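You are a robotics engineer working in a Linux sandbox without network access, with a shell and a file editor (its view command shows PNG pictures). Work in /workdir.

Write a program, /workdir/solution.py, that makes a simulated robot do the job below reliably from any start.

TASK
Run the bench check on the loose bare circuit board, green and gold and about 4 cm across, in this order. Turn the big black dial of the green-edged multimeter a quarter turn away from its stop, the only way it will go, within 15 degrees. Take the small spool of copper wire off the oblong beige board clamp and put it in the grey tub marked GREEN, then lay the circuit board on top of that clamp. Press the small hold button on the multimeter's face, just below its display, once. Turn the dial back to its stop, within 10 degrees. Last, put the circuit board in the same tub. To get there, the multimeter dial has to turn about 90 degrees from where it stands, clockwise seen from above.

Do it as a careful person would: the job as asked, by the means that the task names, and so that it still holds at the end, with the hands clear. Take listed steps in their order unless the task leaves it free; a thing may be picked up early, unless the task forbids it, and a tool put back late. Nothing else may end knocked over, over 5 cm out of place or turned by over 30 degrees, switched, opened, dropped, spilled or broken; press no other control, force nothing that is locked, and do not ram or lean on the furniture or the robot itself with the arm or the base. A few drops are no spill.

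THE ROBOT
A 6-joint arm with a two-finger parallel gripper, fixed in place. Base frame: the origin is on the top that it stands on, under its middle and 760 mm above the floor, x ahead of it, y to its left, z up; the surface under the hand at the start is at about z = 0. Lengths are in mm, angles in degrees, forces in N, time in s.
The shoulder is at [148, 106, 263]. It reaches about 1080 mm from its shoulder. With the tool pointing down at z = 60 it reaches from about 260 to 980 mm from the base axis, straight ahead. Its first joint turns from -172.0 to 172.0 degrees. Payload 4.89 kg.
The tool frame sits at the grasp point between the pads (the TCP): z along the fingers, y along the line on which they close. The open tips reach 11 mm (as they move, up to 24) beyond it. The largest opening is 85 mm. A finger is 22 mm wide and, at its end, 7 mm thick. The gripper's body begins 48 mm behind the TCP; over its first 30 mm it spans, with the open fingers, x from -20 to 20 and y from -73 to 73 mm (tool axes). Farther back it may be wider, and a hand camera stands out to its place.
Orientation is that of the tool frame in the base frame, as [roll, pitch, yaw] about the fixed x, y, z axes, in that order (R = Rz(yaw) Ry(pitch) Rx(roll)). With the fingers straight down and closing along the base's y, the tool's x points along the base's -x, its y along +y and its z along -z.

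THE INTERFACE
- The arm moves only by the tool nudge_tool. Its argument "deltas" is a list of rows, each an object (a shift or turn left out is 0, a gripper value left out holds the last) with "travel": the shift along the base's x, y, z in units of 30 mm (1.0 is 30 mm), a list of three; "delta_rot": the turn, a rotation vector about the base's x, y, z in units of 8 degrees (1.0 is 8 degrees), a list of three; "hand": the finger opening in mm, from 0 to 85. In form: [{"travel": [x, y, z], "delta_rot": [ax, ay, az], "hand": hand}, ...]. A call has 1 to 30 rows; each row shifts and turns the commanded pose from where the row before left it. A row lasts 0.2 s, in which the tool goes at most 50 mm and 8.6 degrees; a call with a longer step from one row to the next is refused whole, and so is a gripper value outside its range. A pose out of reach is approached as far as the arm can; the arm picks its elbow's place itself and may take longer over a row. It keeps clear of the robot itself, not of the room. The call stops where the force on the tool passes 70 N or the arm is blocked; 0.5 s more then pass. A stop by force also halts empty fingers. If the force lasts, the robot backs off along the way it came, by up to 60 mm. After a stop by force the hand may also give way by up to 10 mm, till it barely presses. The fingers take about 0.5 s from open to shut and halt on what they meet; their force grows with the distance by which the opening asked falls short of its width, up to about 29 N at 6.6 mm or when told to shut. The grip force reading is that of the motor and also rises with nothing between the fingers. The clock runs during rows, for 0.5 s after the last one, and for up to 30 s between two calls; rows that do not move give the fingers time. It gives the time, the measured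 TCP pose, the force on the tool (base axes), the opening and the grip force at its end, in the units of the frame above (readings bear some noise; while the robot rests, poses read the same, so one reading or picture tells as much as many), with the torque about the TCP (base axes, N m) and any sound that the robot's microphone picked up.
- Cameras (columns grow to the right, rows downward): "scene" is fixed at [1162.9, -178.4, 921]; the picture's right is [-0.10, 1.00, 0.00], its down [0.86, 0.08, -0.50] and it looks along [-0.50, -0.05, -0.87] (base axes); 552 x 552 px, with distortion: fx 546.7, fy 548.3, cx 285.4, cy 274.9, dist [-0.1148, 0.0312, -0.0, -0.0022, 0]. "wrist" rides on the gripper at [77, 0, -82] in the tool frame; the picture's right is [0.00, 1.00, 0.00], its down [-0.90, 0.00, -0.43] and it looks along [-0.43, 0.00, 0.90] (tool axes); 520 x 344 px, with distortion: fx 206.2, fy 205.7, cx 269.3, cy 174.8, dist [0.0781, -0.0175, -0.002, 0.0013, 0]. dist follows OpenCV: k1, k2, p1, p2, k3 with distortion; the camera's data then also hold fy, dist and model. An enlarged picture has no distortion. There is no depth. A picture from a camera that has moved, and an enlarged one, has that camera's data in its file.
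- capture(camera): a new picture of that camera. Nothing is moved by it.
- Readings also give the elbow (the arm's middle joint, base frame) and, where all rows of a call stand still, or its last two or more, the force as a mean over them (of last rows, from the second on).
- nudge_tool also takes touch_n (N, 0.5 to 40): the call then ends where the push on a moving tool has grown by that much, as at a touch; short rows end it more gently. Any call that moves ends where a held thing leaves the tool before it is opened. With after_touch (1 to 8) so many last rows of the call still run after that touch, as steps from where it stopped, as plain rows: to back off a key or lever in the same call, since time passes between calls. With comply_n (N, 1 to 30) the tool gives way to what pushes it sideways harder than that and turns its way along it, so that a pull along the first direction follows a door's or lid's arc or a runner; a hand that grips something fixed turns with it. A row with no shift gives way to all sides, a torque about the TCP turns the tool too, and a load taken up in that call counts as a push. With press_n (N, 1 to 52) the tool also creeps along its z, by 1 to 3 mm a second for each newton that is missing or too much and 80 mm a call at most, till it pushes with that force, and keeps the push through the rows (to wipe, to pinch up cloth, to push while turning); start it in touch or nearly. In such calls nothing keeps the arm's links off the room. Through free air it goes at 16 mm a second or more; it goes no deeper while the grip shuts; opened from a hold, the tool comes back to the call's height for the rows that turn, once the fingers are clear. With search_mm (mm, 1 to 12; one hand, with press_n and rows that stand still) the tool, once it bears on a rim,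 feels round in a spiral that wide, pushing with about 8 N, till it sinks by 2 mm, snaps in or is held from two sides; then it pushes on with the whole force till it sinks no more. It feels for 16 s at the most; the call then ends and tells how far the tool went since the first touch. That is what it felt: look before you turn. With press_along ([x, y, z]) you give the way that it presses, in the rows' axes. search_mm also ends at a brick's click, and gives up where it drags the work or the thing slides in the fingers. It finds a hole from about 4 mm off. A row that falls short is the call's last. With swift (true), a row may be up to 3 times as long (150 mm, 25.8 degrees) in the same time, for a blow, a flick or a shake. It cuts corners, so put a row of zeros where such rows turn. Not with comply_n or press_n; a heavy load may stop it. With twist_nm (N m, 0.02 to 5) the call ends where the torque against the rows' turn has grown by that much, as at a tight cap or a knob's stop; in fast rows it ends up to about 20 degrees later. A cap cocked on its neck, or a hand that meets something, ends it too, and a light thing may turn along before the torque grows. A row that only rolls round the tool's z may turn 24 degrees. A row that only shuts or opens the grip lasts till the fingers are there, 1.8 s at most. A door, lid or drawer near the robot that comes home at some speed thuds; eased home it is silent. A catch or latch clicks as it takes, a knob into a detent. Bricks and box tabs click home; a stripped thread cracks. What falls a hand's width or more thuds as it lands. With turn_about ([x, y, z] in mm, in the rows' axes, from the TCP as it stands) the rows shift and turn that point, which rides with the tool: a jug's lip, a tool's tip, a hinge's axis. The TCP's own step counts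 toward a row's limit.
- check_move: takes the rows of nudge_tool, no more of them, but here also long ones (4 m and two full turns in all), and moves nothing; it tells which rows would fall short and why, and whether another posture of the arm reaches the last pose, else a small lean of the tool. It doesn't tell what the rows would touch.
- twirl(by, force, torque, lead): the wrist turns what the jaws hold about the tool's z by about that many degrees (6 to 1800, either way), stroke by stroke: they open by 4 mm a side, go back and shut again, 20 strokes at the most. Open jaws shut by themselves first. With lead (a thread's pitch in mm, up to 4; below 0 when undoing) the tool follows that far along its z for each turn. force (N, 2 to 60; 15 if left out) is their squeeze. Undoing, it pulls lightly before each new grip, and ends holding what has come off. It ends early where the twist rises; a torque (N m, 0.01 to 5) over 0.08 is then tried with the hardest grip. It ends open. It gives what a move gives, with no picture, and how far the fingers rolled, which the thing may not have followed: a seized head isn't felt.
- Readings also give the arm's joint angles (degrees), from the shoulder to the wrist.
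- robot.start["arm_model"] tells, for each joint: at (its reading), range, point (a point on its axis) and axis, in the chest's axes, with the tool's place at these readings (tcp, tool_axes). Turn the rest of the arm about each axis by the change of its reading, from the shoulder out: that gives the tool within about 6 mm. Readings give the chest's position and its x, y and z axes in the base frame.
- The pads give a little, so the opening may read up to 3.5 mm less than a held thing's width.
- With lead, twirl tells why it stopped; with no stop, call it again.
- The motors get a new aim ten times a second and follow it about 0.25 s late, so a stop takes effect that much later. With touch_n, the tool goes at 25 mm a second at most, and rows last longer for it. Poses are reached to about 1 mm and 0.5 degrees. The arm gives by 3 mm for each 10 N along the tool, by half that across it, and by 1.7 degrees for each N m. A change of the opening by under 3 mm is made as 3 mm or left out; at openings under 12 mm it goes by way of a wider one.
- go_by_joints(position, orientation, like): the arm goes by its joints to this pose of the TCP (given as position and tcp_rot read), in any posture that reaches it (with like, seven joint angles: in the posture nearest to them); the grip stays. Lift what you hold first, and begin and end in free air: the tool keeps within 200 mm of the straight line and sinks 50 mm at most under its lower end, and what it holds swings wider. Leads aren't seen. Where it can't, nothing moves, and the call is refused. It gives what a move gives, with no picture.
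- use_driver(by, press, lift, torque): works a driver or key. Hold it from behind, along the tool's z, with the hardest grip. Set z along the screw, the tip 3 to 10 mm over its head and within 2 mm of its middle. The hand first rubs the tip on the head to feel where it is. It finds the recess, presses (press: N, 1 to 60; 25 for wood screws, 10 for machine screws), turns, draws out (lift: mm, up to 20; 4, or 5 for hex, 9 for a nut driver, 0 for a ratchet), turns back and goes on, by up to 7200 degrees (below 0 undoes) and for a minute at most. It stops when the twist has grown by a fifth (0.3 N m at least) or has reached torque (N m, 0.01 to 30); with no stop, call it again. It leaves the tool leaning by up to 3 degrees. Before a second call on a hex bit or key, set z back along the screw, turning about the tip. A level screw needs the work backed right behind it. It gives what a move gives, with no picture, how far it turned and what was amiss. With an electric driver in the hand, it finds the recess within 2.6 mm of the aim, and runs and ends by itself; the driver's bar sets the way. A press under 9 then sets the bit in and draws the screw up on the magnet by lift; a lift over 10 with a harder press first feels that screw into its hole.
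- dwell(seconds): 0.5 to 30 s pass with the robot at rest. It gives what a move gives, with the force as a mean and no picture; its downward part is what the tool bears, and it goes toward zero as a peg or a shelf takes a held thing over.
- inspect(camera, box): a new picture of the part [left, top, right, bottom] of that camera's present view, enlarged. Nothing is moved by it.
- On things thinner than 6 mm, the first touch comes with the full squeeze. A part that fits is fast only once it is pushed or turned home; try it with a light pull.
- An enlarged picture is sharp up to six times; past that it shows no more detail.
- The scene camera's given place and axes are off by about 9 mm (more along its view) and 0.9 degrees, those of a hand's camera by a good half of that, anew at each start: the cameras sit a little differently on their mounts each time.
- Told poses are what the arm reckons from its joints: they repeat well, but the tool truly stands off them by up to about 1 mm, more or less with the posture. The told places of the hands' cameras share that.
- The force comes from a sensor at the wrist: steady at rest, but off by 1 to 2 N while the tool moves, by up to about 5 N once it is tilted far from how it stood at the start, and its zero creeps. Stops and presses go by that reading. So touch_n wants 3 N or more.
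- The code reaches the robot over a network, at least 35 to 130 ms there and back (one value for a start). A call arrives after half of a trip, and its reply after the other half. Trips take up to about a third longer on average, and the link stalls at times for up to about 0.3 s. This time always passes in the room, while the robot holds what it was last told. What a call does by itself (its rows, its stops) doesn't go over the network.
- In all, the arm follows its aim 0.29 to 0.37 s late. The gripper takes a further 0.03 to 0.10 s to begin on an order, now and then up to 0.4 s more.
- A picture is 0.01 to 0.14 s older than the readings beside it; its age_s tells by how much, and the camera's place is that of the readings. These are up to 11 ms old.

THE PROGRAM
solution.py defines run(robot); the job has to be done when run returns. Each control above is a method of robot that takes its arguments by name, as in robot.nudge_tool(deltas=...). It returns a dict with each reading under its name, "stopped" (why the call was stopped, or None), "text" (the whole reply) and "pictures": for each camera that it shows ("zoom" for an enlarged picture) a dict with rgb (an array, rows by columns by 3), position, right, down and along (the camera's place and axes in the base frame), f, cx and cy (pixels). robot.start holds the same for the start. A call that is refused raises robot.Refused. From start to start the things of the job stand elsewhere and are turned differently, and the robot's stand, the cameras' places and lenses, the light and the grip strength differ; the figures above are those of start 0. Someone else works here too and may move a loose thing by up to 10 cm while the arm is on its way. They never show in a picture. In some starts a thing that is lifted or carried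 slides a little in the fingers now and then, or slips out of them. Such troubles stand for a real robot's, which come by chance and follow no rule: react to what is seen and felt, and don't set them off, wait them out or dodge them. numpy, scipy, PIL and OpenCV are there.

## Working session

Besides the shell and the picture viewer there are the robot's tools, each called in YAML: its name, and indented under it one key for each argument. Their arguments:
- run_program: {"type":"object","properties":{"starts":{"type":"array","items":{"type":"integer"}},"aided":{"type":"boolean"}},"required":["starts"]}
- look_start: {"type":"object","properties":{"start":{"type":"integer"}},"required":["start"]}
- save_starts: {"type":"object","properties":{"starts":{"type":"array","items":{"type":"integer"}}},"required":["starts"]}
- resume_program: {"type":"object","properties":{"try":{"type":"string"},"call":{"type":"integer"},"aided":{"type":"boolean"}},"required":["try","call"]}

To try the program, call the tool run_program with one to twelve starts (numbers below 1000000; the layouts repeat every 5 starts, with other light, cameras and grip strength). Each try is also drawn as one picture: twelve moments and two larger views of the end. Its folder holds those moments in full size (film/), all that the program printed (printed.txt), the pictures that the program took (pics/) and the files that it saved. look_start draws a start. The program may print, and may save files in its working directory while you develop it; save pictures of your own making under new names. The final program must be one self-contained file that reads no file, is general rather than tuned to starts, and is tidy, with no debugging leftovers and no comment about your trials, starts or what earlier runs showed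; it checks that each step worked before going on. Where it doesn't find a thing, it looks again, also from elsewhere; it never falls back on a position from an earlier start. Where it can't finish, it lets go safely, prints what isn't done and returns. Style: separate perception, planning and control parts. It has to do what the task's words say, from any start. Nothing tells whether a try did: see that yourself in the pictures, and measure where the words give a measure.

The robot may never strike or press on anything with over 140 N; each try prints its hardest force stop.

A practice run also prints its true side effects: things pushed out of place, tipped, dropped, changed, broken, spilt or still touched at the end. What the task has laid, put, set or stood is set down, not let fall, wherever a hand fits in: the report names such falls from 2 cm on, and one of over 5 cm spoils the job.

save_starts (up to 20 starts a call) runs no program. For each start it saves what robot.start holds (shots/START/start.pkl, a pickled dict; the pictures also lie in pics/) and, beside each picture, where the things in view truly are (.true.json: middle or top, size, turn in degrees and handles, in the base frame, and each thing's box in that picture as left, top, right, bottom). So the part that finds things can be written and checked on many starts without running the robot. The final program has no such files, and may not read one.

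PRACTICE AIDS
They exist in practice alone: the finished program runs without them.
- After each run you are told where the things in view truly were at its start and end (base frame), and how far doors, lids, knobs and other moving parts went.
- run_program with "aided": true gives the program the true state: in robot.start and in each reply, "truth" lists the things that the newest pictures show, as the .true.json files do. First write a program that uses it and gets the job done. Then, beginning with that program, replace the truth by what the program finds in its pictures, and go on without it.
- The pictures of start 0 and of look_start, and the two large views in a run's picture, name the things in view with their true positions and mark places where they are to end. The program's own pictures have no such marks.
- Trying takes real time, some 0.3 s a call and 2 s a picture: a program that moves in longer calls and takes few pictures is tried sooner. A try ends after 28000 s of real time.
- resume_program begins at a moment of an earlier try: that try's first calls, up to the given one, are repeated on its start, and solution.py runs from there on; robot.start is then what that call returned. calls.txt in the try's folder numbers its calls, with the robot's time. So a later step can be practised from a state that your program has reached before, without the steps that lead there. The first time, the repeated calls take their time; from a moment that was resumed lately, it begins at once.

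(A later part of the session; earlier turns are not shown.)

```bash
cd /workdir; ls; wc -l src/*; cat src/a_geometry.py src/b_models.py
```

```text
dev
pics
runs
shots
solution.py
src
start0
   99 src/a_geometry.py
  155 src/b_models.py
  267 src/c_vision.py
  209 src/d_planning.py
   83 src/e_control.py
  340 src/f_job.py
 1153 total
"""Bench check on a loose circuit board.

The file has four parts: geometry helpers, perception (models of the things and how
they are found in pictures), planning (where the hand has to be) and control (guarded
moves), followed by the job that ties them together. Lengths are in mm, angles in
degrees, forces in N; a pose is a 4 x 4 matrix in the robot's base frame.
"""
from dataclasses import dataclass

import cv2
import numpy as np
from scipy.optimize import least_squares
from scipy.spatial.transform import Rotation

# ====================================================================== geometry

X, Y, Z = np.eye(3)


class Failure(Exception):
    """A step did not work out."""


def unit(vector):
    vector = np.asarray(vector, float)
    return vector / np.linalg.norm(vector, axis=-1, keepdims=True)


def level(vector):
    """The horizontal part of a vector."""
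    return np.asarray(vector, float) * (1, 1, 0)


def pose(position=(0, 0, 0), rotation=np.eye(3)):
    matrix = np.eye(4)
    matrix[:3, :3], matrix[:3, 3] = rotation, position
    return matrix


def shift(x=0.0, y=0.0, z=0.0):
    return pose((x, y, z))


def turn(axis, degrees):
    return pose(rotation=Rotation.from_rotvec(unit(axis) * degrees, degrees=True).as_matrix())


def offset(values):
    """The pose for three shifts followed by a rotation vector."""
    return pose(values[:3], Rotation.from_rotvec(values[3:6], degrees=True).as_matrix())


def place(frame):
    return frame[:3, 3]


def axis(frame, vector):
    """A direction given in the frame's axes, in the base's axes."""
    return frame[:3, :3] @ np.asarray(vector, float)


def carry(frame, points):
    """Points given in the frame, in the base frame."""
    return np.asarray(points, float) @ frame[:3, :3].T + place(frame)


def aimed(position, z_axis, x_towards):
    """The pose with this z axis whose x axis is as near as can be to a direction."""
    z_axis = unit(z_axis)
    x_axis = unit(x_towards - z_axis * np.dot(x_towards, z_axis))
    return pose(position, np.column_stack([x_axis, np.cross(z_axis, x_axis), z_axis]))


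def at_height(frame, height):
    return shift(z=height - frame[2, 3]) @ frame


def heading(vector):
    return np.degrees(np.arctan2(vector[1], vector[0]))


def wrapped(degrees):
    return (degrees + 180) % 360 - 180


def rotation_between(start, end):
    """The rotation vector, in the base's axes, that turns one pose into the other."""
    return Rotation.from_matrix(end[:3, :3] @ start[:3, :3].T).as_rotvec(degrees=True)


def distance(a, b):
    return float(np.linalg.norm(np.asarray(a) - b))


def tilt(frame):
    """The angle between the frame's z axis and the vertical line."""
    return np.degrees(np.arccos(min(1.0, abs(frame[2, 2]))))


# ============================================================ perception: models

def box(x0, y0, x1, y1):
    return np.array([(x0, y0), (x1, y0), (x1, y1), (x0, y1)], float)


def oval(x, y, radius_x, radius_y=None):
    angles = np.linspace(0, 2 * np.pi, 48, endpoint=False)
    return np.column_stack([x + radius_x * np.cos(angles), y + (radius_y or radius_x) * np.sin(angles)])


@dataclass
class Patch:
    """A level polygon of one colour. Later patches cover earlier ones; None is any colour."""
    corners: np.ndarray
    height: float
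    colour: tuple


@dataclass
class Edge:
    """A level line that runs anticlockwise round its surface."""
    corners: np.ndarray
    height: float
    contrast: int = 0   # +1: lighter than its surroundings, -1: darker, 0: either
    facing: int = 0     # on a wall: +1 counts while the wall's outside is in view, -1 while it isn't
    closed: bool = True

    def samples(self, spacing):
        """Rows of (point, outward normal, contrast, facing) spread along the line."""
        corners = np.asarray(self.corners, float)
        if self.closed:
            corners = np.vstack([corners, corners[0]])
        sides = np.diff(corners, axis=0)
        lengths = np.linalg.norm(sides, axis=1)
        rows = []
        for corner, side, length in zip(corners, sides, lengths):
            count = max(1, int(length / spacing))
            for share in (np.arange(count) + 1) / (count + 1):
                rows.append([*(corner + share * side), self.height, side[1] / length, -side[0] / length, 0,
                             self.contrast, self.facing])
        return rows


class Model:
    """What a thing looks like, in its own frame."""

    def __init__(self, name, patches, edges, grain, rest, sway, min_score, min_fit, turns=24, period=360):
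        self.name = name
        self.grain = grain        # size of the smallest feature that the coarse search uses
        self.rest = rest          # its pose when it stands on the bench at the origin
        self.sway = np.array(sway, float)   # how far a fit may stray from a guess, per degree of freedom
        self.yaws = np.arange(turns) * period / turns
        self.min_score = min_score   # colour match that is worth a closer look
        self.min_fit = min_fit       # share of the edges that has to be seen to be sure
        rows = np.array([row for edge in edges for row in edge.samples(grain / 3)])
        self.edge_points, self.edge_normals = rows[:, :3], rows[:, 3:6]
        self.edge_contrast, self.edge_facing = rows[:, 6], rows[:, 7]
        self.spots, self.spot_patch = self._spots(patches)
        self.colours = np.array([patch.colour or (0, 0, 0) for patch in patches], np.float32)
        self.radius = np.linalg.norm(self.spots[:, :2], axis=1).max()

    def _spots(self, patches):
        """A grid of points over the patches, and for each the patch that shows there."""
        corners = np.vstack([patch.corners for patch in patches])
        low, high = corners.min(0), corners.max(0)
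        counts = np.round((high - low) / self.grain).astype(int)
        xs, ys = (low[k] + (np.arange(counts[k]) + 0.5) * (high[k] - low[k]) / counts[k] for k in (0, 1))
        spots, owners = [], []
        for x in xs:
            for y in ys:
                inside = [k for k, patch in enumerate(patches)
                          if cv2.pointPolygonTest(np.float32(patch.corners), (x, y), False) > 0]
                if inside and patches[inside[-1]].colour:
                    spots.append((x, y, patches[inside[-1]].height))
                    owners.append(inside[-1])
        return np.array(spots), np.array(owners)


BENCH_GREY = (72, 70, 68)

# The meter's frame lies on its tilted face, at the dial's pivot, with y towards the display.
DIAL_TOP = 14.3
RIDGE_WIDTH = 9
POINTER_SPAN = (9.5, 17.0)
BUTTON = np.array([-28.3, 44.3, 2.8])
PANEL = box(-34.56, -33.58, 34.56, 33.58)
DISPLAY = box(-31.3, 61.3, 31.3, 96.0)
METER = Model(
    "multimeter",
    [Patch(box(-45, -63, 45, 108), -3, (55, 135, 105)), Patch(box(-37, -58, 37, 108), 0, (90, 84, 76)),
     Patch(PANEL, 0, (205, 195, 170)), Patch(oval(0, 0, 20), 6, (42, 42, 42)),
     Patch(DISPLAY, 3, (125, 132, 105)), Patch(box(2, -63, 36, -40), 10, None)],
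    [Edge(PANEL, 0, +1), Edge(DISPLAY, 3, +1)],
    grain=9, rest=shift(z=56) @ turn(X, 25.5), sway=(30, 30, 30, 5, 5, 20), min_score=0.4, min_fit=0.75)

# The tub's frame lies in the middle of its underside, with y along its length.
TUB_RIM = 45
TUB_FLOOR = 4


def tub_walls(height, facing):
    corners = box(-52.5, -75, 52.5, 75)
    return [Edge([a + 10 * unit(b - a), b - 10 * unit(b - a)], height, +1, facing, closed=False)
            for a, b in zip(corners, np.roll(corners, -1, axis=0))]


TUB = Model(
    "tub",
    [Patch(box(-72, -96, 72, 96), 25, BENCH_GREY), Patch(box(-60, -84, 60, 84), 25, None),
     Patch(box(-50, -72, 50, 72), TUB_RIM, (175, 175, 175))],
    tub_walls(TUB_RIM, -1) + tub_walls(1, +1),
    grain=12, rest=shift(z=2), sway=(30, 30, 1.5, 0.2, 0.2, 20), min_score=0.5, min_fit=0.72,
    turns=12, period=180)

# The clamp's frame lies under the middle of its plate, with y towards its fixed jaw.
PLATE_TOP = 11
JAW = np.array([0.0, 1.0, 20.0])    # middle of the sliding jaw's top, the highest part of the clamp
CLAMP = Model(
    "board clamp",
    [Patch(box(-42, -56, 42, 70), 5, BENCH_GREY), Patch(box(-30, -56, 30, 49), PLATE_TOP, (150, 135, 90)),
     Patch(box(-5, -56, 5, 49), PLATE_TOP, (55, 55, 52)), Patch(box(-30, 49, 30, 57), 18, (100, 96, 90)),
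     Patch(oval(0, -4, 17, 20), 25, None)],
    [Edge([(30, -54), (30, 46)], PLATE_TOP, +1, closed=False), Edge([(-30, 46), (-30, -54)], PLATE_TOP, +1, closed=False),
     Edge([(-28, -55.5), (-8, -55.5)], PLATE_TOP, +1, closed=False), Edge([(8, -55.5), (28, -55.5)], PLATE_TOP, +1, closed=False),
     Edge([(4.8, 16), (4.8, 45)], PLATE_TOP, -1, closed=False), Edge([(-4.8, 45), (-4.8, 16)], PLATE_TOP, -1, closed=False),
     Edge([(-28, 49.3), (28, 49.3)], 18, 0, closed=False), Edge([(28, 57), (-28, 57)], 18, +1, closed=False)],
    grain=7, rest=shift(), sway=(20, 20, 1.5, 0.2, 0.2, 20), min_score=0.35, min_fit=0.7)

# The spool's frame lies in the middle of its top.
SPOOL_WIDTH = 27
SPOOL_HEIGHT = 18
SPOOL = Model(
    "spool",
    [Patch(oval(0, 0, SPOOL_WIDTH / 2), 0, (140, 132, 125)), Patch(oval(0, 0, 5.4), 0, (45, 42, 40))],
    [Edge(oval(0, 0, SPOOL_WIDTH / 2), 0), Edge(oval(0, 0, 5.4), 0, -1)],
    grain=2.7, rest=shift(z=SPOOL_HEIGHT), sway=(10, 10, 25, 1, 1, 0.01), min_score=0.65, min_fit=0.8,
    turns=1)

# The board's frame lies on its sheet, at its centre of weight, with y towards its tab.
BOARD_WIDTH = 42
BOARD_SHEET = 1.2
BOARD_OUTLINE = np.array([(-21, -16.5), (21, -16.5), (21, 13.5), (4, 13.5), (4, 19.5), (-8, 19.5), (-8, 11.4),
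                          (-20.1, 15.4)])
BOARD_PATCHES = [
    Patch(BOARD_OUTLINE, 0, (122, 132, 98)), Patch(oval(0, 1, 14, 9), 1, (160, 112, 68)),
    Patch(box(-16, 4, -6, 11), 1, (108, 104, 102)), Patch(box(-4, -15.5, 7, -9), 1, (88, 90, 82)),
    Patch(box(2.5, 5, 9, 12), 1, (185, 140, 60)), Patch(box(-10, -9, 2, -2), 1, (175, 125, 58)),
    Patch(box(9, 3, 17, 11), 1, (180, 176, 168)), Patch(box(-16.5, -13, -10, -6.5), 1, (175, 168, 160))]
BOARD = Model(
    "circuit board", [Patch(box(-28, -24, 28, 26), 0, BENCH_GREY)] + BOARD_PATCHES,
    [Edge(BOARD_OUTLINE, 0, facing=-1), Edge(BOARD_OUTLINE, -0.7, facing=+1)],
    grain=4, rest=shift(z=BOARD_SHEET), sway=(10, 10, 15, 3, 3, 20), min_score=0.45, min_fit=0.75)
```

```bash
cd /workdir; cat src/c_vision.py
```

```text
# ============================================================ perception: pictures

# Lightness and two colour differences, weighted so that colour counts as much as light.
FEATURES = np.array([[0.33, 0.34, 0.33], [1.2, -1.2, 0.0], [0.4, 0.4, -0.8]], np.float32).T


class View:
    """A picture with its camera. `fingertip` is the outer corner of what the hand hides in it."""

    def __init__(self, picture, correction=np.eye(4), fingertip=None):
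        self.rgb = np.asarray(picture["rgb"], np.float32)
        self.size = np.array(self.rgb.shape[1::-1])
        self.told = aimed(picture["position"], picture["along"], np.asarray(picture["right"]))
        self.camera = self.told @ correction
        self.focal = np.array([picture["f"], picture.get("fy") or picture["f"]])
        self.centre = np.array([picture["cx"], picture["cy"]])
        self.lens = np.zeros(5) if picture.get("dist") is None else np.asarray(picture["dist"])
        self.blind = None if fingertip is None else np.abs(self.rays(fingertip))

    def rays(self, points, camera=None):
        camera = self.camera if camera is None else camera
        local = (np.asarray(points) - place(camera)) @ camera[:3, :3]
        return local[..., :2] / np.maximum(local[..., 2:], 1e-3)

    def project(self, points, camera=None):
        x, y = np.moveaxis(np.clip(self.rays(points, camera), -1.7, 1.7), -1, 0)
        k1, k2, p1, p2, k3 = self.lens
        r2 = x * x + y * y
        gain = 1 + r2 * (k1 + r2 * (k2 + r2 * k3))
        bent = [x * gain + 2 * p1 * x * y + p2 * (r2 + 2 * x * x), y * gain + p1 * (r2 + 2 * y * y) + 2 * p2 * x * y]
        return self.centre + self.focal * np.stack(bent, axis=-1)

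    def sees(self, points, margin=1):
        pixels, rays = self.project(points), self.rays(points)
        seen = np.all((pixels > margin) & (pixels < self.size - 1 - margin) & (np.abs(rays) < 1.7), axis=-1)
        if self.blind is not None:
            below = rays[..., 1] - self.blind[1]
            seen &= (below < 0) | (np.abs(rays[..., 0]) > self.blind[0] + 1.4 * below)
        return seen

    def scale(self, point):
        """Pixels per mm at a point."""
        return self.focal[0] / max(50.0, (point - place(self.camera)) @ axis(self.camera, Z))

    def blurred(self, sigma):
        return cv2.GaussianBlur(self.rgb, (0, 0), max(sigma, 0.3))


def read(image, pixels):
    """The image's values at a two-dimensional array of pixel positions."""
    return cv2.remap(image, np.float32(pixels), None, cv2.INTER_LINEAR, borderMode=cv2.BORDER_REPLICATE)


def likeness(sums, colours, spot_count):
    """Correlation of picture and model, from per-patch sums of (features, their square, 1)."""
    counts, totals = sums[..., 4], sums[..., :3]
    count = np.maximum(counts.sum(0), 1)
    model_mean = np.tensordot(counts, colours, (0, 0)) / count[..., None]
    seen_mean = totals.sum(0) / count[..., None]
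    model_spread = np.tensordot(counts, (colours ** 2).sum(1), (0, 0)) / count - (model_mean ** 2).sum(-1)
    seen_spread = sums[..., 3].sum(0) / count - (seen_mean ** 2).sum(-1)
    shared = np.einsum("kijc,kc->ij", totals, colours) / count - (model_mean * seen_mean).sum(-1)
    model_spread = np.maximum(model_spread, 1)
    score = shared / np.sqrt(model_spread * (np.maximum(seen_spread, 0) + 0.05 * model_spread))
    return score * np.clip(count / spot_count * 1.6, 0, 1)


def scan(view, model, centre, reach, step, yaws, keep=1):
    """The best (score, pose) for the model standing within `reach` of `centre`, by its colours."""
    cells, border = int(reach / step), int(model.radius / step) + 2
    line = step * np.arange(-cells - border, cells + border + 1)
    ground = np.stack(np.meshgrid(line, line, [0.0], indexing="ij"), axis=-1)[:, :, 0] + centre
    spots = carry(model.rest, model.spots)
    layer_gap = max(2.0, step)
    layer_of = np.round(spots[:, 2] / layer_gap).astype(int)
    image = view.blurred(0.3 * model.grain * view.scale(centre)) @ FEATURES
    layers = {}
    for layer in set(layer_of):
        points = ground + Z * layer * layer_gap
        values = read(image, view.project(points))
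        stack = np.dstack([values, (values ** 2).sum(-1), np.ones(values.shape[:2], np.float32)])
        layers[layer] = stack * view.sees(points)[..., None]
    used = np.argwhere(layers[layer_of[0]][border:-border, border:-border, 4] > 0)
    if len(used) == 0:
        return []
    low = np.maximum(used.min(0) - border, 0)
    size = np.minimum(used.max(0) + border, 2 * cells) + 1 - low
    best, best_yaw = np.full(size, -1.0), np.zeros(size)
    for yaw in yaws:
        starts = np.round(carry(turn(Z, yaw), spots)[:, :2] / step).astype(int) + border + low
        sums = np.zeros((len(model.colours), *size, 5), np.float32)
        for (i, j), layer, patch in zip(starts, layer_of, model.spot_patch):
            sums[patch] += layers[layer][i:i + size[0], j:j + size[1]]
        score = likeness(sums, model.colours @ FEATURES, len(spots))
        best_yaw[score > best] = yaw
        best = np.maximum(best, score)
    found, apart = [], int(0.6 * model.radius / step) + 1
    while len(found) < keep and best.max() > 0:
        i, j = np.unravel_index(best.argmax(), best.shape)
        position = ground[i + low[0] + border, j + low[1] + border]
        found.append((best[i, j], pose(position) @ turn(Z, best_yaw[i, j]) @ model.rest))
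        best[max(0, i - apart):i + apart, max(0, j - apart):j + apart] = -1
    return found


@dataclass
class Trace:
    """Where a picture shows a model's edge points, measured across the edges."""
    view: View
    points: np.ndarray
    normals: np.ndarray
    pixels: np.ndarray
    sought: float

    def misses(self, frame, camera=None):
        return ((self.view.project(carry(frame, self.points), camera) - self.pixels) * self.normals).sum(1)


def trace(view, model, frame, reach):
    """Look for the model's edges up to `reach` mm from where the pose puts them."""
    points, outward = carry(frame, model.edge_points), model.edge_normals @ frame[:3, :3].T
    showing = model.edge_facing * ((place(view.camera) - points) * outward).sum(1) >= 0
    chosen = showing & view.sees(points, 3)
    sought = max(chosen.sum(), 0.4 * showing.sum())
    if not chosen.any():
        return Trace(view, np.zeros((0, 3)), np.zeros((0, 2)), np.zeros((0, 2)), sought)
    span = max(2.5, reach * view.scale(place(frame)))
    points, outward, contrast = points[chosen], outward[chosen], model.edge_contrast[chosen, None]
    pixels = view.project(points)
    along = unit(view.project(points + 0.1 * np.cross(axis(frame, Z), outward)) - pixels)
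    normals = along[:, ::-1] * (1, -1)
    normals *= np.sign(((view.project(points + 0.1 * outward) - pixels) * normals).sum(1))[:, None]
    steps = np.linspace(-span, span, 2 * int(2 * span) + 1)
    image = view.blurred(0.8)
    profile = np.mean([read(image, (pixels + side * along)[:, None] + steps[:, None] * normals[:, None])
                       for side in (-2, -1, 0, 1, 2)], axis=0)
    fall = -np.gradient(profile, steps, axis=1)
    strength = np.where(contrast == 0, np.linalg.norm(fall @ FEATURES, axis=-1), contrast * fall.mean(-1))
    before, middle, after = strength[:, :-2], strength[:, 1:-1], strength[:, 2:]
    peaks = np.where((middle >= before) & (middle > after), middle, 0)
    best = np.argmax(peaks * np.exp(-(steps[1:-1] / span) ** 2), axis=1)
    pick = (np.arange(len(best)), best)
    bend = np.minimum(before[pick] - 2 * middle[pick] + after[pick], -1e-6)
    across = steps[best + 1] + (steps[1] - steps[0]) * (before[pick] - after[pick]) / (2 * bend)
    clear = peaks[pick] > 2.0
    return Trace(view, model.edge_points[chosen][clear], normals[clear],
                 (pixels + across[:, None] * normals)[clear], sought)


def solve(traces, guess, sway, slack, mount_sway=()):
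    """The pose that best explains the traces and, if it may sway too, the camera's correction."""
    spread = np.concatenate([sway, mount_sway])

    def errors(values):
        frame = guess @ offset(values[:6] * spread[:6])
        mount = offset(values[6:] * spread[6:]) if len(mount_sway) else None
        misses = np.concatenate([t.misses(frame, None if mount is None else t.view.told @ mount) for t in traces])
        softened = np.sign(misses) * np.sqrt(np.log1p((misses / slack) ** 2))
        return np.concatenate([softened, values])

    values = least_squares(errors, np.zeros(len(spread)), x_scale="jac", max_nfev=40).x * spread
    return guess @ offset(values[:6]), offset(values[6:]) if len(mount_sway) else None


@dataclass
class Sighting:
    """A thing's pose, and the share of its edges that the picture bears out."""
    pose: np.ndarray
    fit: float
    trace: Trace


def fit(view, model, guess, sway=None):
    """Settle a guessed pose on the edges in a picture."""
    sway = model.sway if sway is None else np.asarray(sway, float)
    frame, scale = guess, view.scale(place(guess))
    for reach in model.grain * np.array([0.8, 0.5, 0.3, 0.15]):
        found = trace(view, model, frame, reach)
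        if len(found.points) < 0.5 * found.sought:
            return Sighting(frame, 0.0, found)
        frame, _ = solve([found], frame, sway, max(0.4, 0.2 * reach * scale))
    found = trace(view, model, frame, 0.4 * model.grain)
    agreed = np.abs(found.misses(frame)) < max(1.0, 0.1 * model.grain * scale)
    return Sighting(frame, agreed.sum() / found.sought, found)


def recognise(view, model, guess, reach):
    """The better of two fits: from the guess itself, and from the best colour match near it."""
    ground = place(guess) - Z * model.rest[2, 3]
    yaws = [0.0] if len(model.yaws) == 1 else np.concatenate([model.yaws + k * model.yaws[1] / 3 for k in range(3)])
    guesses = [guess] + [match for _, match in scan(view, model, ground, reach, model.grain / 3, yaws)]
    return max((fit(view, model, frame) for frame in guesses), key=lambda seen: seen.fit)


def pointer_angle(view, meter):
    """How far clockwise from its stop the dial's white pointer stands."""
    angles = np.arange(-180, 180, 0.5)
    ways = np.column_stack([np.sin(np.radians(angles)), np.cos(np.radians(angles)), 0 * angles])
    line = ways[:, None] * np.linspace(*POINTER_SPAN, 12)[:, None] + Z * DIAL_TOP
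    light = view.blurred(0.35 * view.scale(place(meter))).mean(-1)
    middle, left, right = (read(light, view.project(carry(meter, line + side * np.cross(ways, Z)[:, None])))
                           for side in (0, -2.0, 2.0))
    stripe = np.percentile(middle - np.maximum(left, right), 30, axis=1)
    if stripe.max() < 8:
        return None
    apart = wrapped(angles - angles[stripe.argmax()])
    weights = np.clip(stripe - stripe.max() / 2, 0, None) * (np.abs(apart) < 8)
    return angles[stripe.argmax()] + np.average(apart, weights=weights)


class Eyes:
    """Takes pictures and finds things in them."""

    def __init__(self, robot, arm):
        self.robot, self.arm = robot, arm
        self.first = {camera: View(picture) for camera, picture in robot.start["pictures"].items()}
        self.mount = np.linalg.inv(arm.pose) @ self.first["wrist"].told
        self.correction = np.eye(4)

    def _view(self, picture, camera, hidden=True):
        if camera == "scene":
            return View(picture)
        corner = (22 if self.arm.holding else 13, self.arm.opening / 2 + 14, FINGERTIP)
        return View(picture, self.correction, carry(self.arm.pose, corner) if hidden else None)

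    def wide(self, camera="wrist"):
        return self._view(self.robot.capture(camera=camera)["pictures"][camera], camera)

    def enlarged(self, points, camera="wrist", hidden=True):
        """An enlarged picture that takes in these points."""
        lens = self.first[camera]
        pixels = lens.project(points, self.arm.pose @ self.mount @ self.correction if camera == "wrist" else None)
        low, high = np.clip(pixels.min(0), 0, lens.size), np.clip(pixels.max(0), 0, lens.size)
        half = lens.size / 2 * np.clip(((high - low) / lens.size).max(), 1 / 6, 0.95)
        middle = np.clip((low + high) / 2, half, lens.size - half)
        corners = [int(value) for value in (*(middle - half), *(middle + half))]
        return self._view(self.robot.inspect(camera=camera, box=corners)["pictures"]["zoom"], camera, hidden)

    def confirm(self, model, guess, camera="wrist", margin=14):
        """Look closely at where a thing should be; a sighting if it is there."""
        outline = carry(guess, model.edge_points + margin * model.edge_normals)
        seen = recognise(self.enlarged(outline, camera), model, guess, margin)
        return seen if seen.fit >= model.min_fit else None

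    def search(self, model, view, centre, reach, camera="wrist"):
        """Look closely at the likeliest places in a wide picture until the thing is found."""
        for score, guess in scan(view, model, centre, reach, model.grain * 2 / 3, model.yaws, keep=3):
            seen = self.confirm(model, guess, camera) if score >= model.min_score else None
            if seen:
                return seen
        return None

    def find_near(self, model, guess):
        """Find a thing where it was, or where someone may have pushed it."""
        return (self.confirm(model, guess)
                or self.search(model, self.wide(), place(guess) - Z * model.rest[2, 3], 140))

    def calibrate(self, sightings):
        """Work out how the hand's camera sits on its mount from several sightings of the meter."""
        traces, meter = [seen.trace for seen in sightings], sightings[0].pose
        for slack in (8.0, 2.0, 0.7):
            meter, self.correction = solve(traces, meter, METER.sway, slack, (5, 5, 5, 0.7, 0.7, 0.7))
        misses = np.concatenate([t.misses(meter, t.view.told @ self.correction) / t.view.scale(place(meter))
                                 for t in traces])
        return meter, np.percentile(np.abs(misses), 80)
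```

```bash
cd /workdir; cat src/d_planning.py src/e_control.py
```

```text
# ====================================================================== planning

FINGERTIP = 24          # how far the shut fingers reach beyond the TCP
PAD_HALF = 11           # half the width of a finger
NEAREST = 300           # the hand travels no nearer to the robot's stand than this
CRUISE = 150            # TCP height for travelling with empty fingers
OVER_LAMP = 390         # TCP height that clears everything that stands on the bench


def tip_reach(opening):
    """How far the fingertips reach beyond the TCP at an opening."""
    return float(np.interp(opening, (0, 15, 30, 45, 60, 85), (FINGERTIP, 23.9, 23.2, 21.7, 18.9, 10.9)))


def camera_heading(frame):
    """Which way the hand's camera stands out, seen from above, whatever the hand's lean."""
    x_axis, z_axis = axis(frame, X), axis(frame, Z)
    return heading(x_axis - z_axis * x_axis[2] / z_axis[2])


def wrist_roll(frame):
    """The hand's turn from 0 to 360; at both ends the last joint meets its stop."""
    return (camera_heading(frame) - heading(place(frame)) + 18) % 360


def roll_margin(frame):
    return 180 - abs(wrist_roll(frame) - 180)


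def stretched(frame):
    """The pose a little further from the robot: what reaches this, reaches the pose with ease."""
    return pose(6 * unit(level(place(frame)))) @ frame


def eased(count):
    """Shares of a move done after each row, starting and ending slowly; `count` rows at full pace."""
    rows = int(np.ceil(count)) + 2 if count > 1 else 1
    pace = np.minimum(np.minimum(np.arange(1, rows + 1), np.arange(rows, 0, -1)), 3)
    return np.cumsum(pace) / pace.sum()


def path(start, end, pace):
    """One pose per row from start to end, turning the way that keeps the wrist off its stop."""
    swing = wrist_roll(end) - wrist_roll(start) + wrapped(heading(place(end)) - heading(place(start)))
    if np.linalg.norm(rotation_between(start, end)) < 10:
        swing = wrapped(swing)
    lean = np.degrees(np.arccos(np.clip(axis(start, Z) @ axis(end, Z), -1, 1)))
    nearest = min(NEAREST, *(np.linalg.norm(level(place(frame))) for frame in (start, end)))
    poses = []
    for share in eased(max(distance(place(start), place(end)) / pace, (abs(swing) + lean) / 7)):
        between = (1 - share) * start + share * end
        position = place(between)
        position += level(position) * max(0.0, nearest / np.linalg.norm(level(position)) - 1)
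        poses.append(aimed(position, axis(between, Z), axis(turn(Z, camera_heading(start) + share * swing), X)))
    return poses


def backed_off(frame, back, aside=0.0):
    """The hand drawn back along its fingers, and away from its camera so that this sees past them."""
    return frame @ shift(x=-aside, z=-back)


def with_tips_at(frame, opening):
    """The TCP's pose that puts the fingertips at the frame's origin."""
    return backed_off(frame, tip_reach(opening))


class Bench:
    """Routes over the bench. The meter faces the bench's open side; shelves hang over the other."""

    def __init__(self, meter):
        self.front = -unit(level(axis(meter, Y)))
        self.lane = level(place(meter)) + 230 * self.front
        self.along = np.cross(self.front, Z)
        self.along *= np.sign(self.along @ self.lane)   # away from the robot

    def depth(self, point):
        """How far behind the free lane a point lies."""
        return (self.lane - point) @ self.front

    def in_lane(self, frame):
        """The pose drawn out from among the things on the bench."""
        way = level(axis(frame, X))
        way = way if way @ self.front > 0.8 else self.front
        frame = pose(way * max(0.0, self.depth(place(frame))) / (way @ self.front)) @ frame
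        while np.linalg.norm(level(place(frame))) < NEAREST:
            frame = pose(5 * self.along) @ frame
        return frame

    def route(self, start, end):
        """Waypoints for empty fingers between two poses above the things."""
        if distance(level(place(start)), level(place(end))) < 150:
            return [end]
        return [at_height(self.in_lane(frame), max(CRUISE, frame[2, 3])) for frame in (start, end)] + [end]

    def carry_route(self, start, end):
        """Waypoints for a thing in the fingers: no higher than its two ends need."""
        return [self.in_lane(start), self.in_lane(end), end]

    def hand(self, position, camera_side, lean=0.0):
        """The hand pointing down, its wrist leaning towards the open side."""
        return aimed(position, -Z - np.tan(np.radians(lean)) * self.front, camera_side)

    def stations(self):
        """Poses from which the hand's camera takes in the bench and the table before it."""
        poses = [self.hand(self.lane - back * self.along + out * self.front + 280 * Z, self.front, lean)
                 for out, lean in ((0, 18), (120, 0), (380, 0)) for back in (170, 520, -180, 870)]
        return [frame for frame in poses if NEAREST < np.linalg.norm(level(place(frame))) < 880]

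    def over(self, point, closing, camera_side):
        """The hand over a point, closing along a line, its camera on the given side if the wrist allows."""
        options = [self.hand(point, way * np.cross(closing, Z)) for way in (1, -1)]
        return max(options, key=lambda frame: (min(roll_margin(frame), 30), axis(frame, X) @ camera_side))

    def views_of(self, grasp):
        """Poses that look down on a grasp. Under the shelves the wrist leans out, far off it leans in."""
        lean = np.clip((self.depth(place(grasp)) - 110) / 8, 0, 15)
        hand = self.hand(place(grasp), level(axis(grasp, X)), lean)
        for inward in (0, 10, 20):
            tipped = axis(hand, Z) + np.tan(np.radians(inward)) * unit(level(place(grasp)))
            yield backed_off(aimed(place(grasp), tipped, axis(hand, X)), 115, 40)

    def spool_grasp(self, spool):
        """Fingertips just short of the spool's foot."""
        return self.over(place(spool) - (SPOOL_HEIGHT - 3) * Z, self.along, self.front)

    def board_grasp(self, board):
        """Fingertips on the two straight sides of the board, square to it."""
        hand = self.over(place(board), axis(board, X), self.front)
        return hand if tilt(board) < 6 else aimed(place(board), -axis(board, Z), axis(hand, X))

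    def tub_place(self, tub, slot):
        """Fingertips on the tub's floor, closing along its length, `slot` towards the camera from its middle."""
        length = axis(tub, Y) * np.sign(axis(tub, Y) @ self.front)
        across = axis(self.over(place(tub), length, -self.along), X)
        return self.hand(place(tub) + 8 * length + slot * across + TUB_FLOOR * Z, across, lean=6)

    def clamp_place(self, clamp, held):
        """The TCP's pose that balances the held board level on the clamp's sliding jaw."""
        options = [clamp @ pose(JAW + BOARD_SHEET * Z) @ turn(Z, yaw) @ np.linalg.inv(held) for yaw in (0, 180)]
        return max(options, key=lambda frame: (min(roll_margin(frame), 30), axis(frame, X) @ self.front))

    def rock_angle(self, grasp, side):
        """How far the hand may tip to one side before its wrist gets in among the lamp and shelves."""
        inward = -side * axis(grasp, X) @ self.front
        room = 130 - self.depth(place(grasp))
        return 25.0 if inward < 0.1 else float(np.clip(np.degrees(room / (265 * inward)), 5, 25))


def overhang(model, frame, height):
    """How far a held thing at this pose reaches below a height."""
    thickness = model.rest[2, 3]
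    return max(0.0, height - carry(frame, model.edge_points - thickness * Z)[:, 2].min())


def lies_in(tub, point):
    x, y, z = carry(np.linalg.inv(tub), point)
    return abs(x) < 50 and abs(y) < 72 and z < TUB_RIM


def lies_on(clamp, point):
    x, y, z = carry(np.linalg.inv(clamp), point)
    return abs(x) < 25 and abs(y) < 45 and z > PLATE_TOP - 3


def ground_in_view(frame):
    """The middle of what the hand's camera sees of the bench top."""
    way = axis(frame, (-0.2, 0, 1))
    camera = carry(frame, (77, 0, -82))
    return camera - way * camera[2] / way[2]


def meter_views(meter, back, lean=8, forward=0, roll=0):
    """Poses that look at the meter's face, each leaning further towards the robot than the last."""
    for more in (0, 8, 16, 26):
        wrist = Z + np.tan(np.radians(lean + more)) * toward_robot(meter) - np.tan(np.radians(forward)) * Y
        view = backed_off(meter @ aimed(10 * Y, -wrist, axis(turn(Z, roll), -Y)), back, 25)
        if roll_margin(view) > 25:
            yield view


def dial_turn(meter, start, end, lean, flipped):
    """One pose per row for fingers that hold the dial's ridge and turn it clockwise from start to end."""
    leaning = axis(turn(Z, (start + end) / 2), toward_robot(meter))
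    fingers = aimed(7.5 * Z, -Z - np.tan(np.radians(lean)) * leaning, Y if flipped else -Y)
    angles = start + (end - start) * np.concatenate([[0], eased(abs(end - start) / 4)])
    return [backed_off(meter @ turn(Z, -angle) @ fingers, FINGERTIP) for angle in angles]


def toward_robot(meter):
    """The direction in the meter's face, in its own axes, that leads towards the robot."""
    return unit(level(-place(meter) @ meter[:3, :3]))


def button_touch(meter, height):
    """The edge of the shut fingertips `height` over the button's top."""
    lean, side = np.radians(18), np.sign(toward_robot(meter)[0])
    fingers = aimed(BUTTON + Z * height, (-side * np.sin(lean), 0, -np.cos(lean)), side * X)
    return meter @ fingers @ shift(x=-PAD_HALF, z=-FINGERTIP)


def rocking(grasp, side, angle, depth):
    """Poses that tip the hand about one corner of its pads and back, pressing that corner down."""
    corner = shift(x=side * PAD_HALF, z=tip_reach(BOARD_WIDTH))
    out = [shift(z=-depth * share) @ grasp @ corner @ turn(Y, -side * angle * share) @ np.linalg.inv(corner)
           for share in np.linspace(0, 1, 7)]
    return out[1:] + out[-1:] + out[-2::-1]


# ======================================================================= control

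class Dropped(Failure):
    """The thing that was held has left the fingers."""


class Arm:
    """Guarded moves of the hand. `aim` is the commanded pose, `pose` the measured one."""

    def __init__(self, robot):
        self.robot = robot
        self._note(robot.start)
        self.aim = self.pose
        self.holding = None     # width of the thing in the fingers

    def _note(self, reply):
        self.pose = pose(reply["position"], Rotation.from_euler("xyz", reply["tcp_rot"], degrees=True).as_matrix())
        self.opening = reply["gripper_width"]
        self.clicked = "click" in reply.get("text", "").partition("heard:")[2]

    def _rows(self, poses, opening=None):
        rows = [{"travel": ((place(b) - place(a)) / 30).tolist(), "delta_rot": (rotation_between(a, b) / 8).tolist()}
                for a, b in zip([self.aim, *poses], poses)]
        if opening is not None:
            rows[0]["hand"] = float(opening)
        return rows

    def follow(self, poses, opening=None, touch=None):
        """Go through the poses, one per row. True if a touch of the given force ended the move."""
        guard = {} if touch is None else {"touch_n": touch}
        for first in range(0, len(poses), 30):
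            part = poses[first:first + 30]
            reply = self.robot.nudge_tool(deltas=self._rows(part, opening), **guard)
            self._note(reply)
            stop = reply["stopped"]
            self.aim = self.pose if stop else part[-1]
            if self.holding and (self.opening < self.holding - 4 or "left the tool" in (stop or "")):
                self.holding = None
                raise Dropped("it slipped out of the fingers")
            if stop and "as much as was asked" in stop:
                return True
            if stop:
                raise Failure(stop)
        return False

    def move(self, *waypoints, pace=45, opening=None):
        """Move through free air, slowing down at each waypoint."""
        self.follow([frame for a, b in zip([self.aim, *waypoints], waypoints) for frame in path(a, b, pace)], opening)
        if distance(place(self.pose), place(self.aim)) > 6 or np.linalg.norm(rotation_between(self.pose, self.aim)) > 4:
            self.aim = self.pose
            raise Failure("the arm fell short of its goal")

    def settle(self):
        """Take out what is left between the commanded and the measured place."""
        goal = self.aim
        for _ in range(2):
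            error = place(goal) - place(self.pose)
            if np.linalg.norm(error) < 0.45:
                return
            self.follow([pose(error) @ goal])
            self.aim = goal

    def feel(self, goal, force=4, pace=1.5):
        """Creep towards a goal. True if the hand touched something on the way."""
        return self.follow(path(self.aim, goal, pace), touch=force)

    def reaches(self, *waypoints):
        poses = [frame for a, b in zip([self.aim, *waypoints], waypoints) for frame in path(a, b, 45)]
        poses = [poses[k] for k in np.unique(np.linspace(0, len(poses) - 1, 30).round().astype(int))]
        return "short" not in self.robot.check_move(deltas=self._rows(poses))["text"]

    def fingers(self, opening):
        self.holding = None
        self._note(self.robot.nudge_tool(deltas=[{"hand": float(opening)}]))

    def grip(self, width, give):
        """Shut the fingers on a thing of this width, into which the pads may sink by `give`."""
        self.fingers(max(0, width - 12))
        if not width - give < self.opening < width + 3:
            raise Failure(f"the fingers shut to {self.opening:.0f} mm, not to {width:.0f} mm")
        self.holding = self.opening
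```

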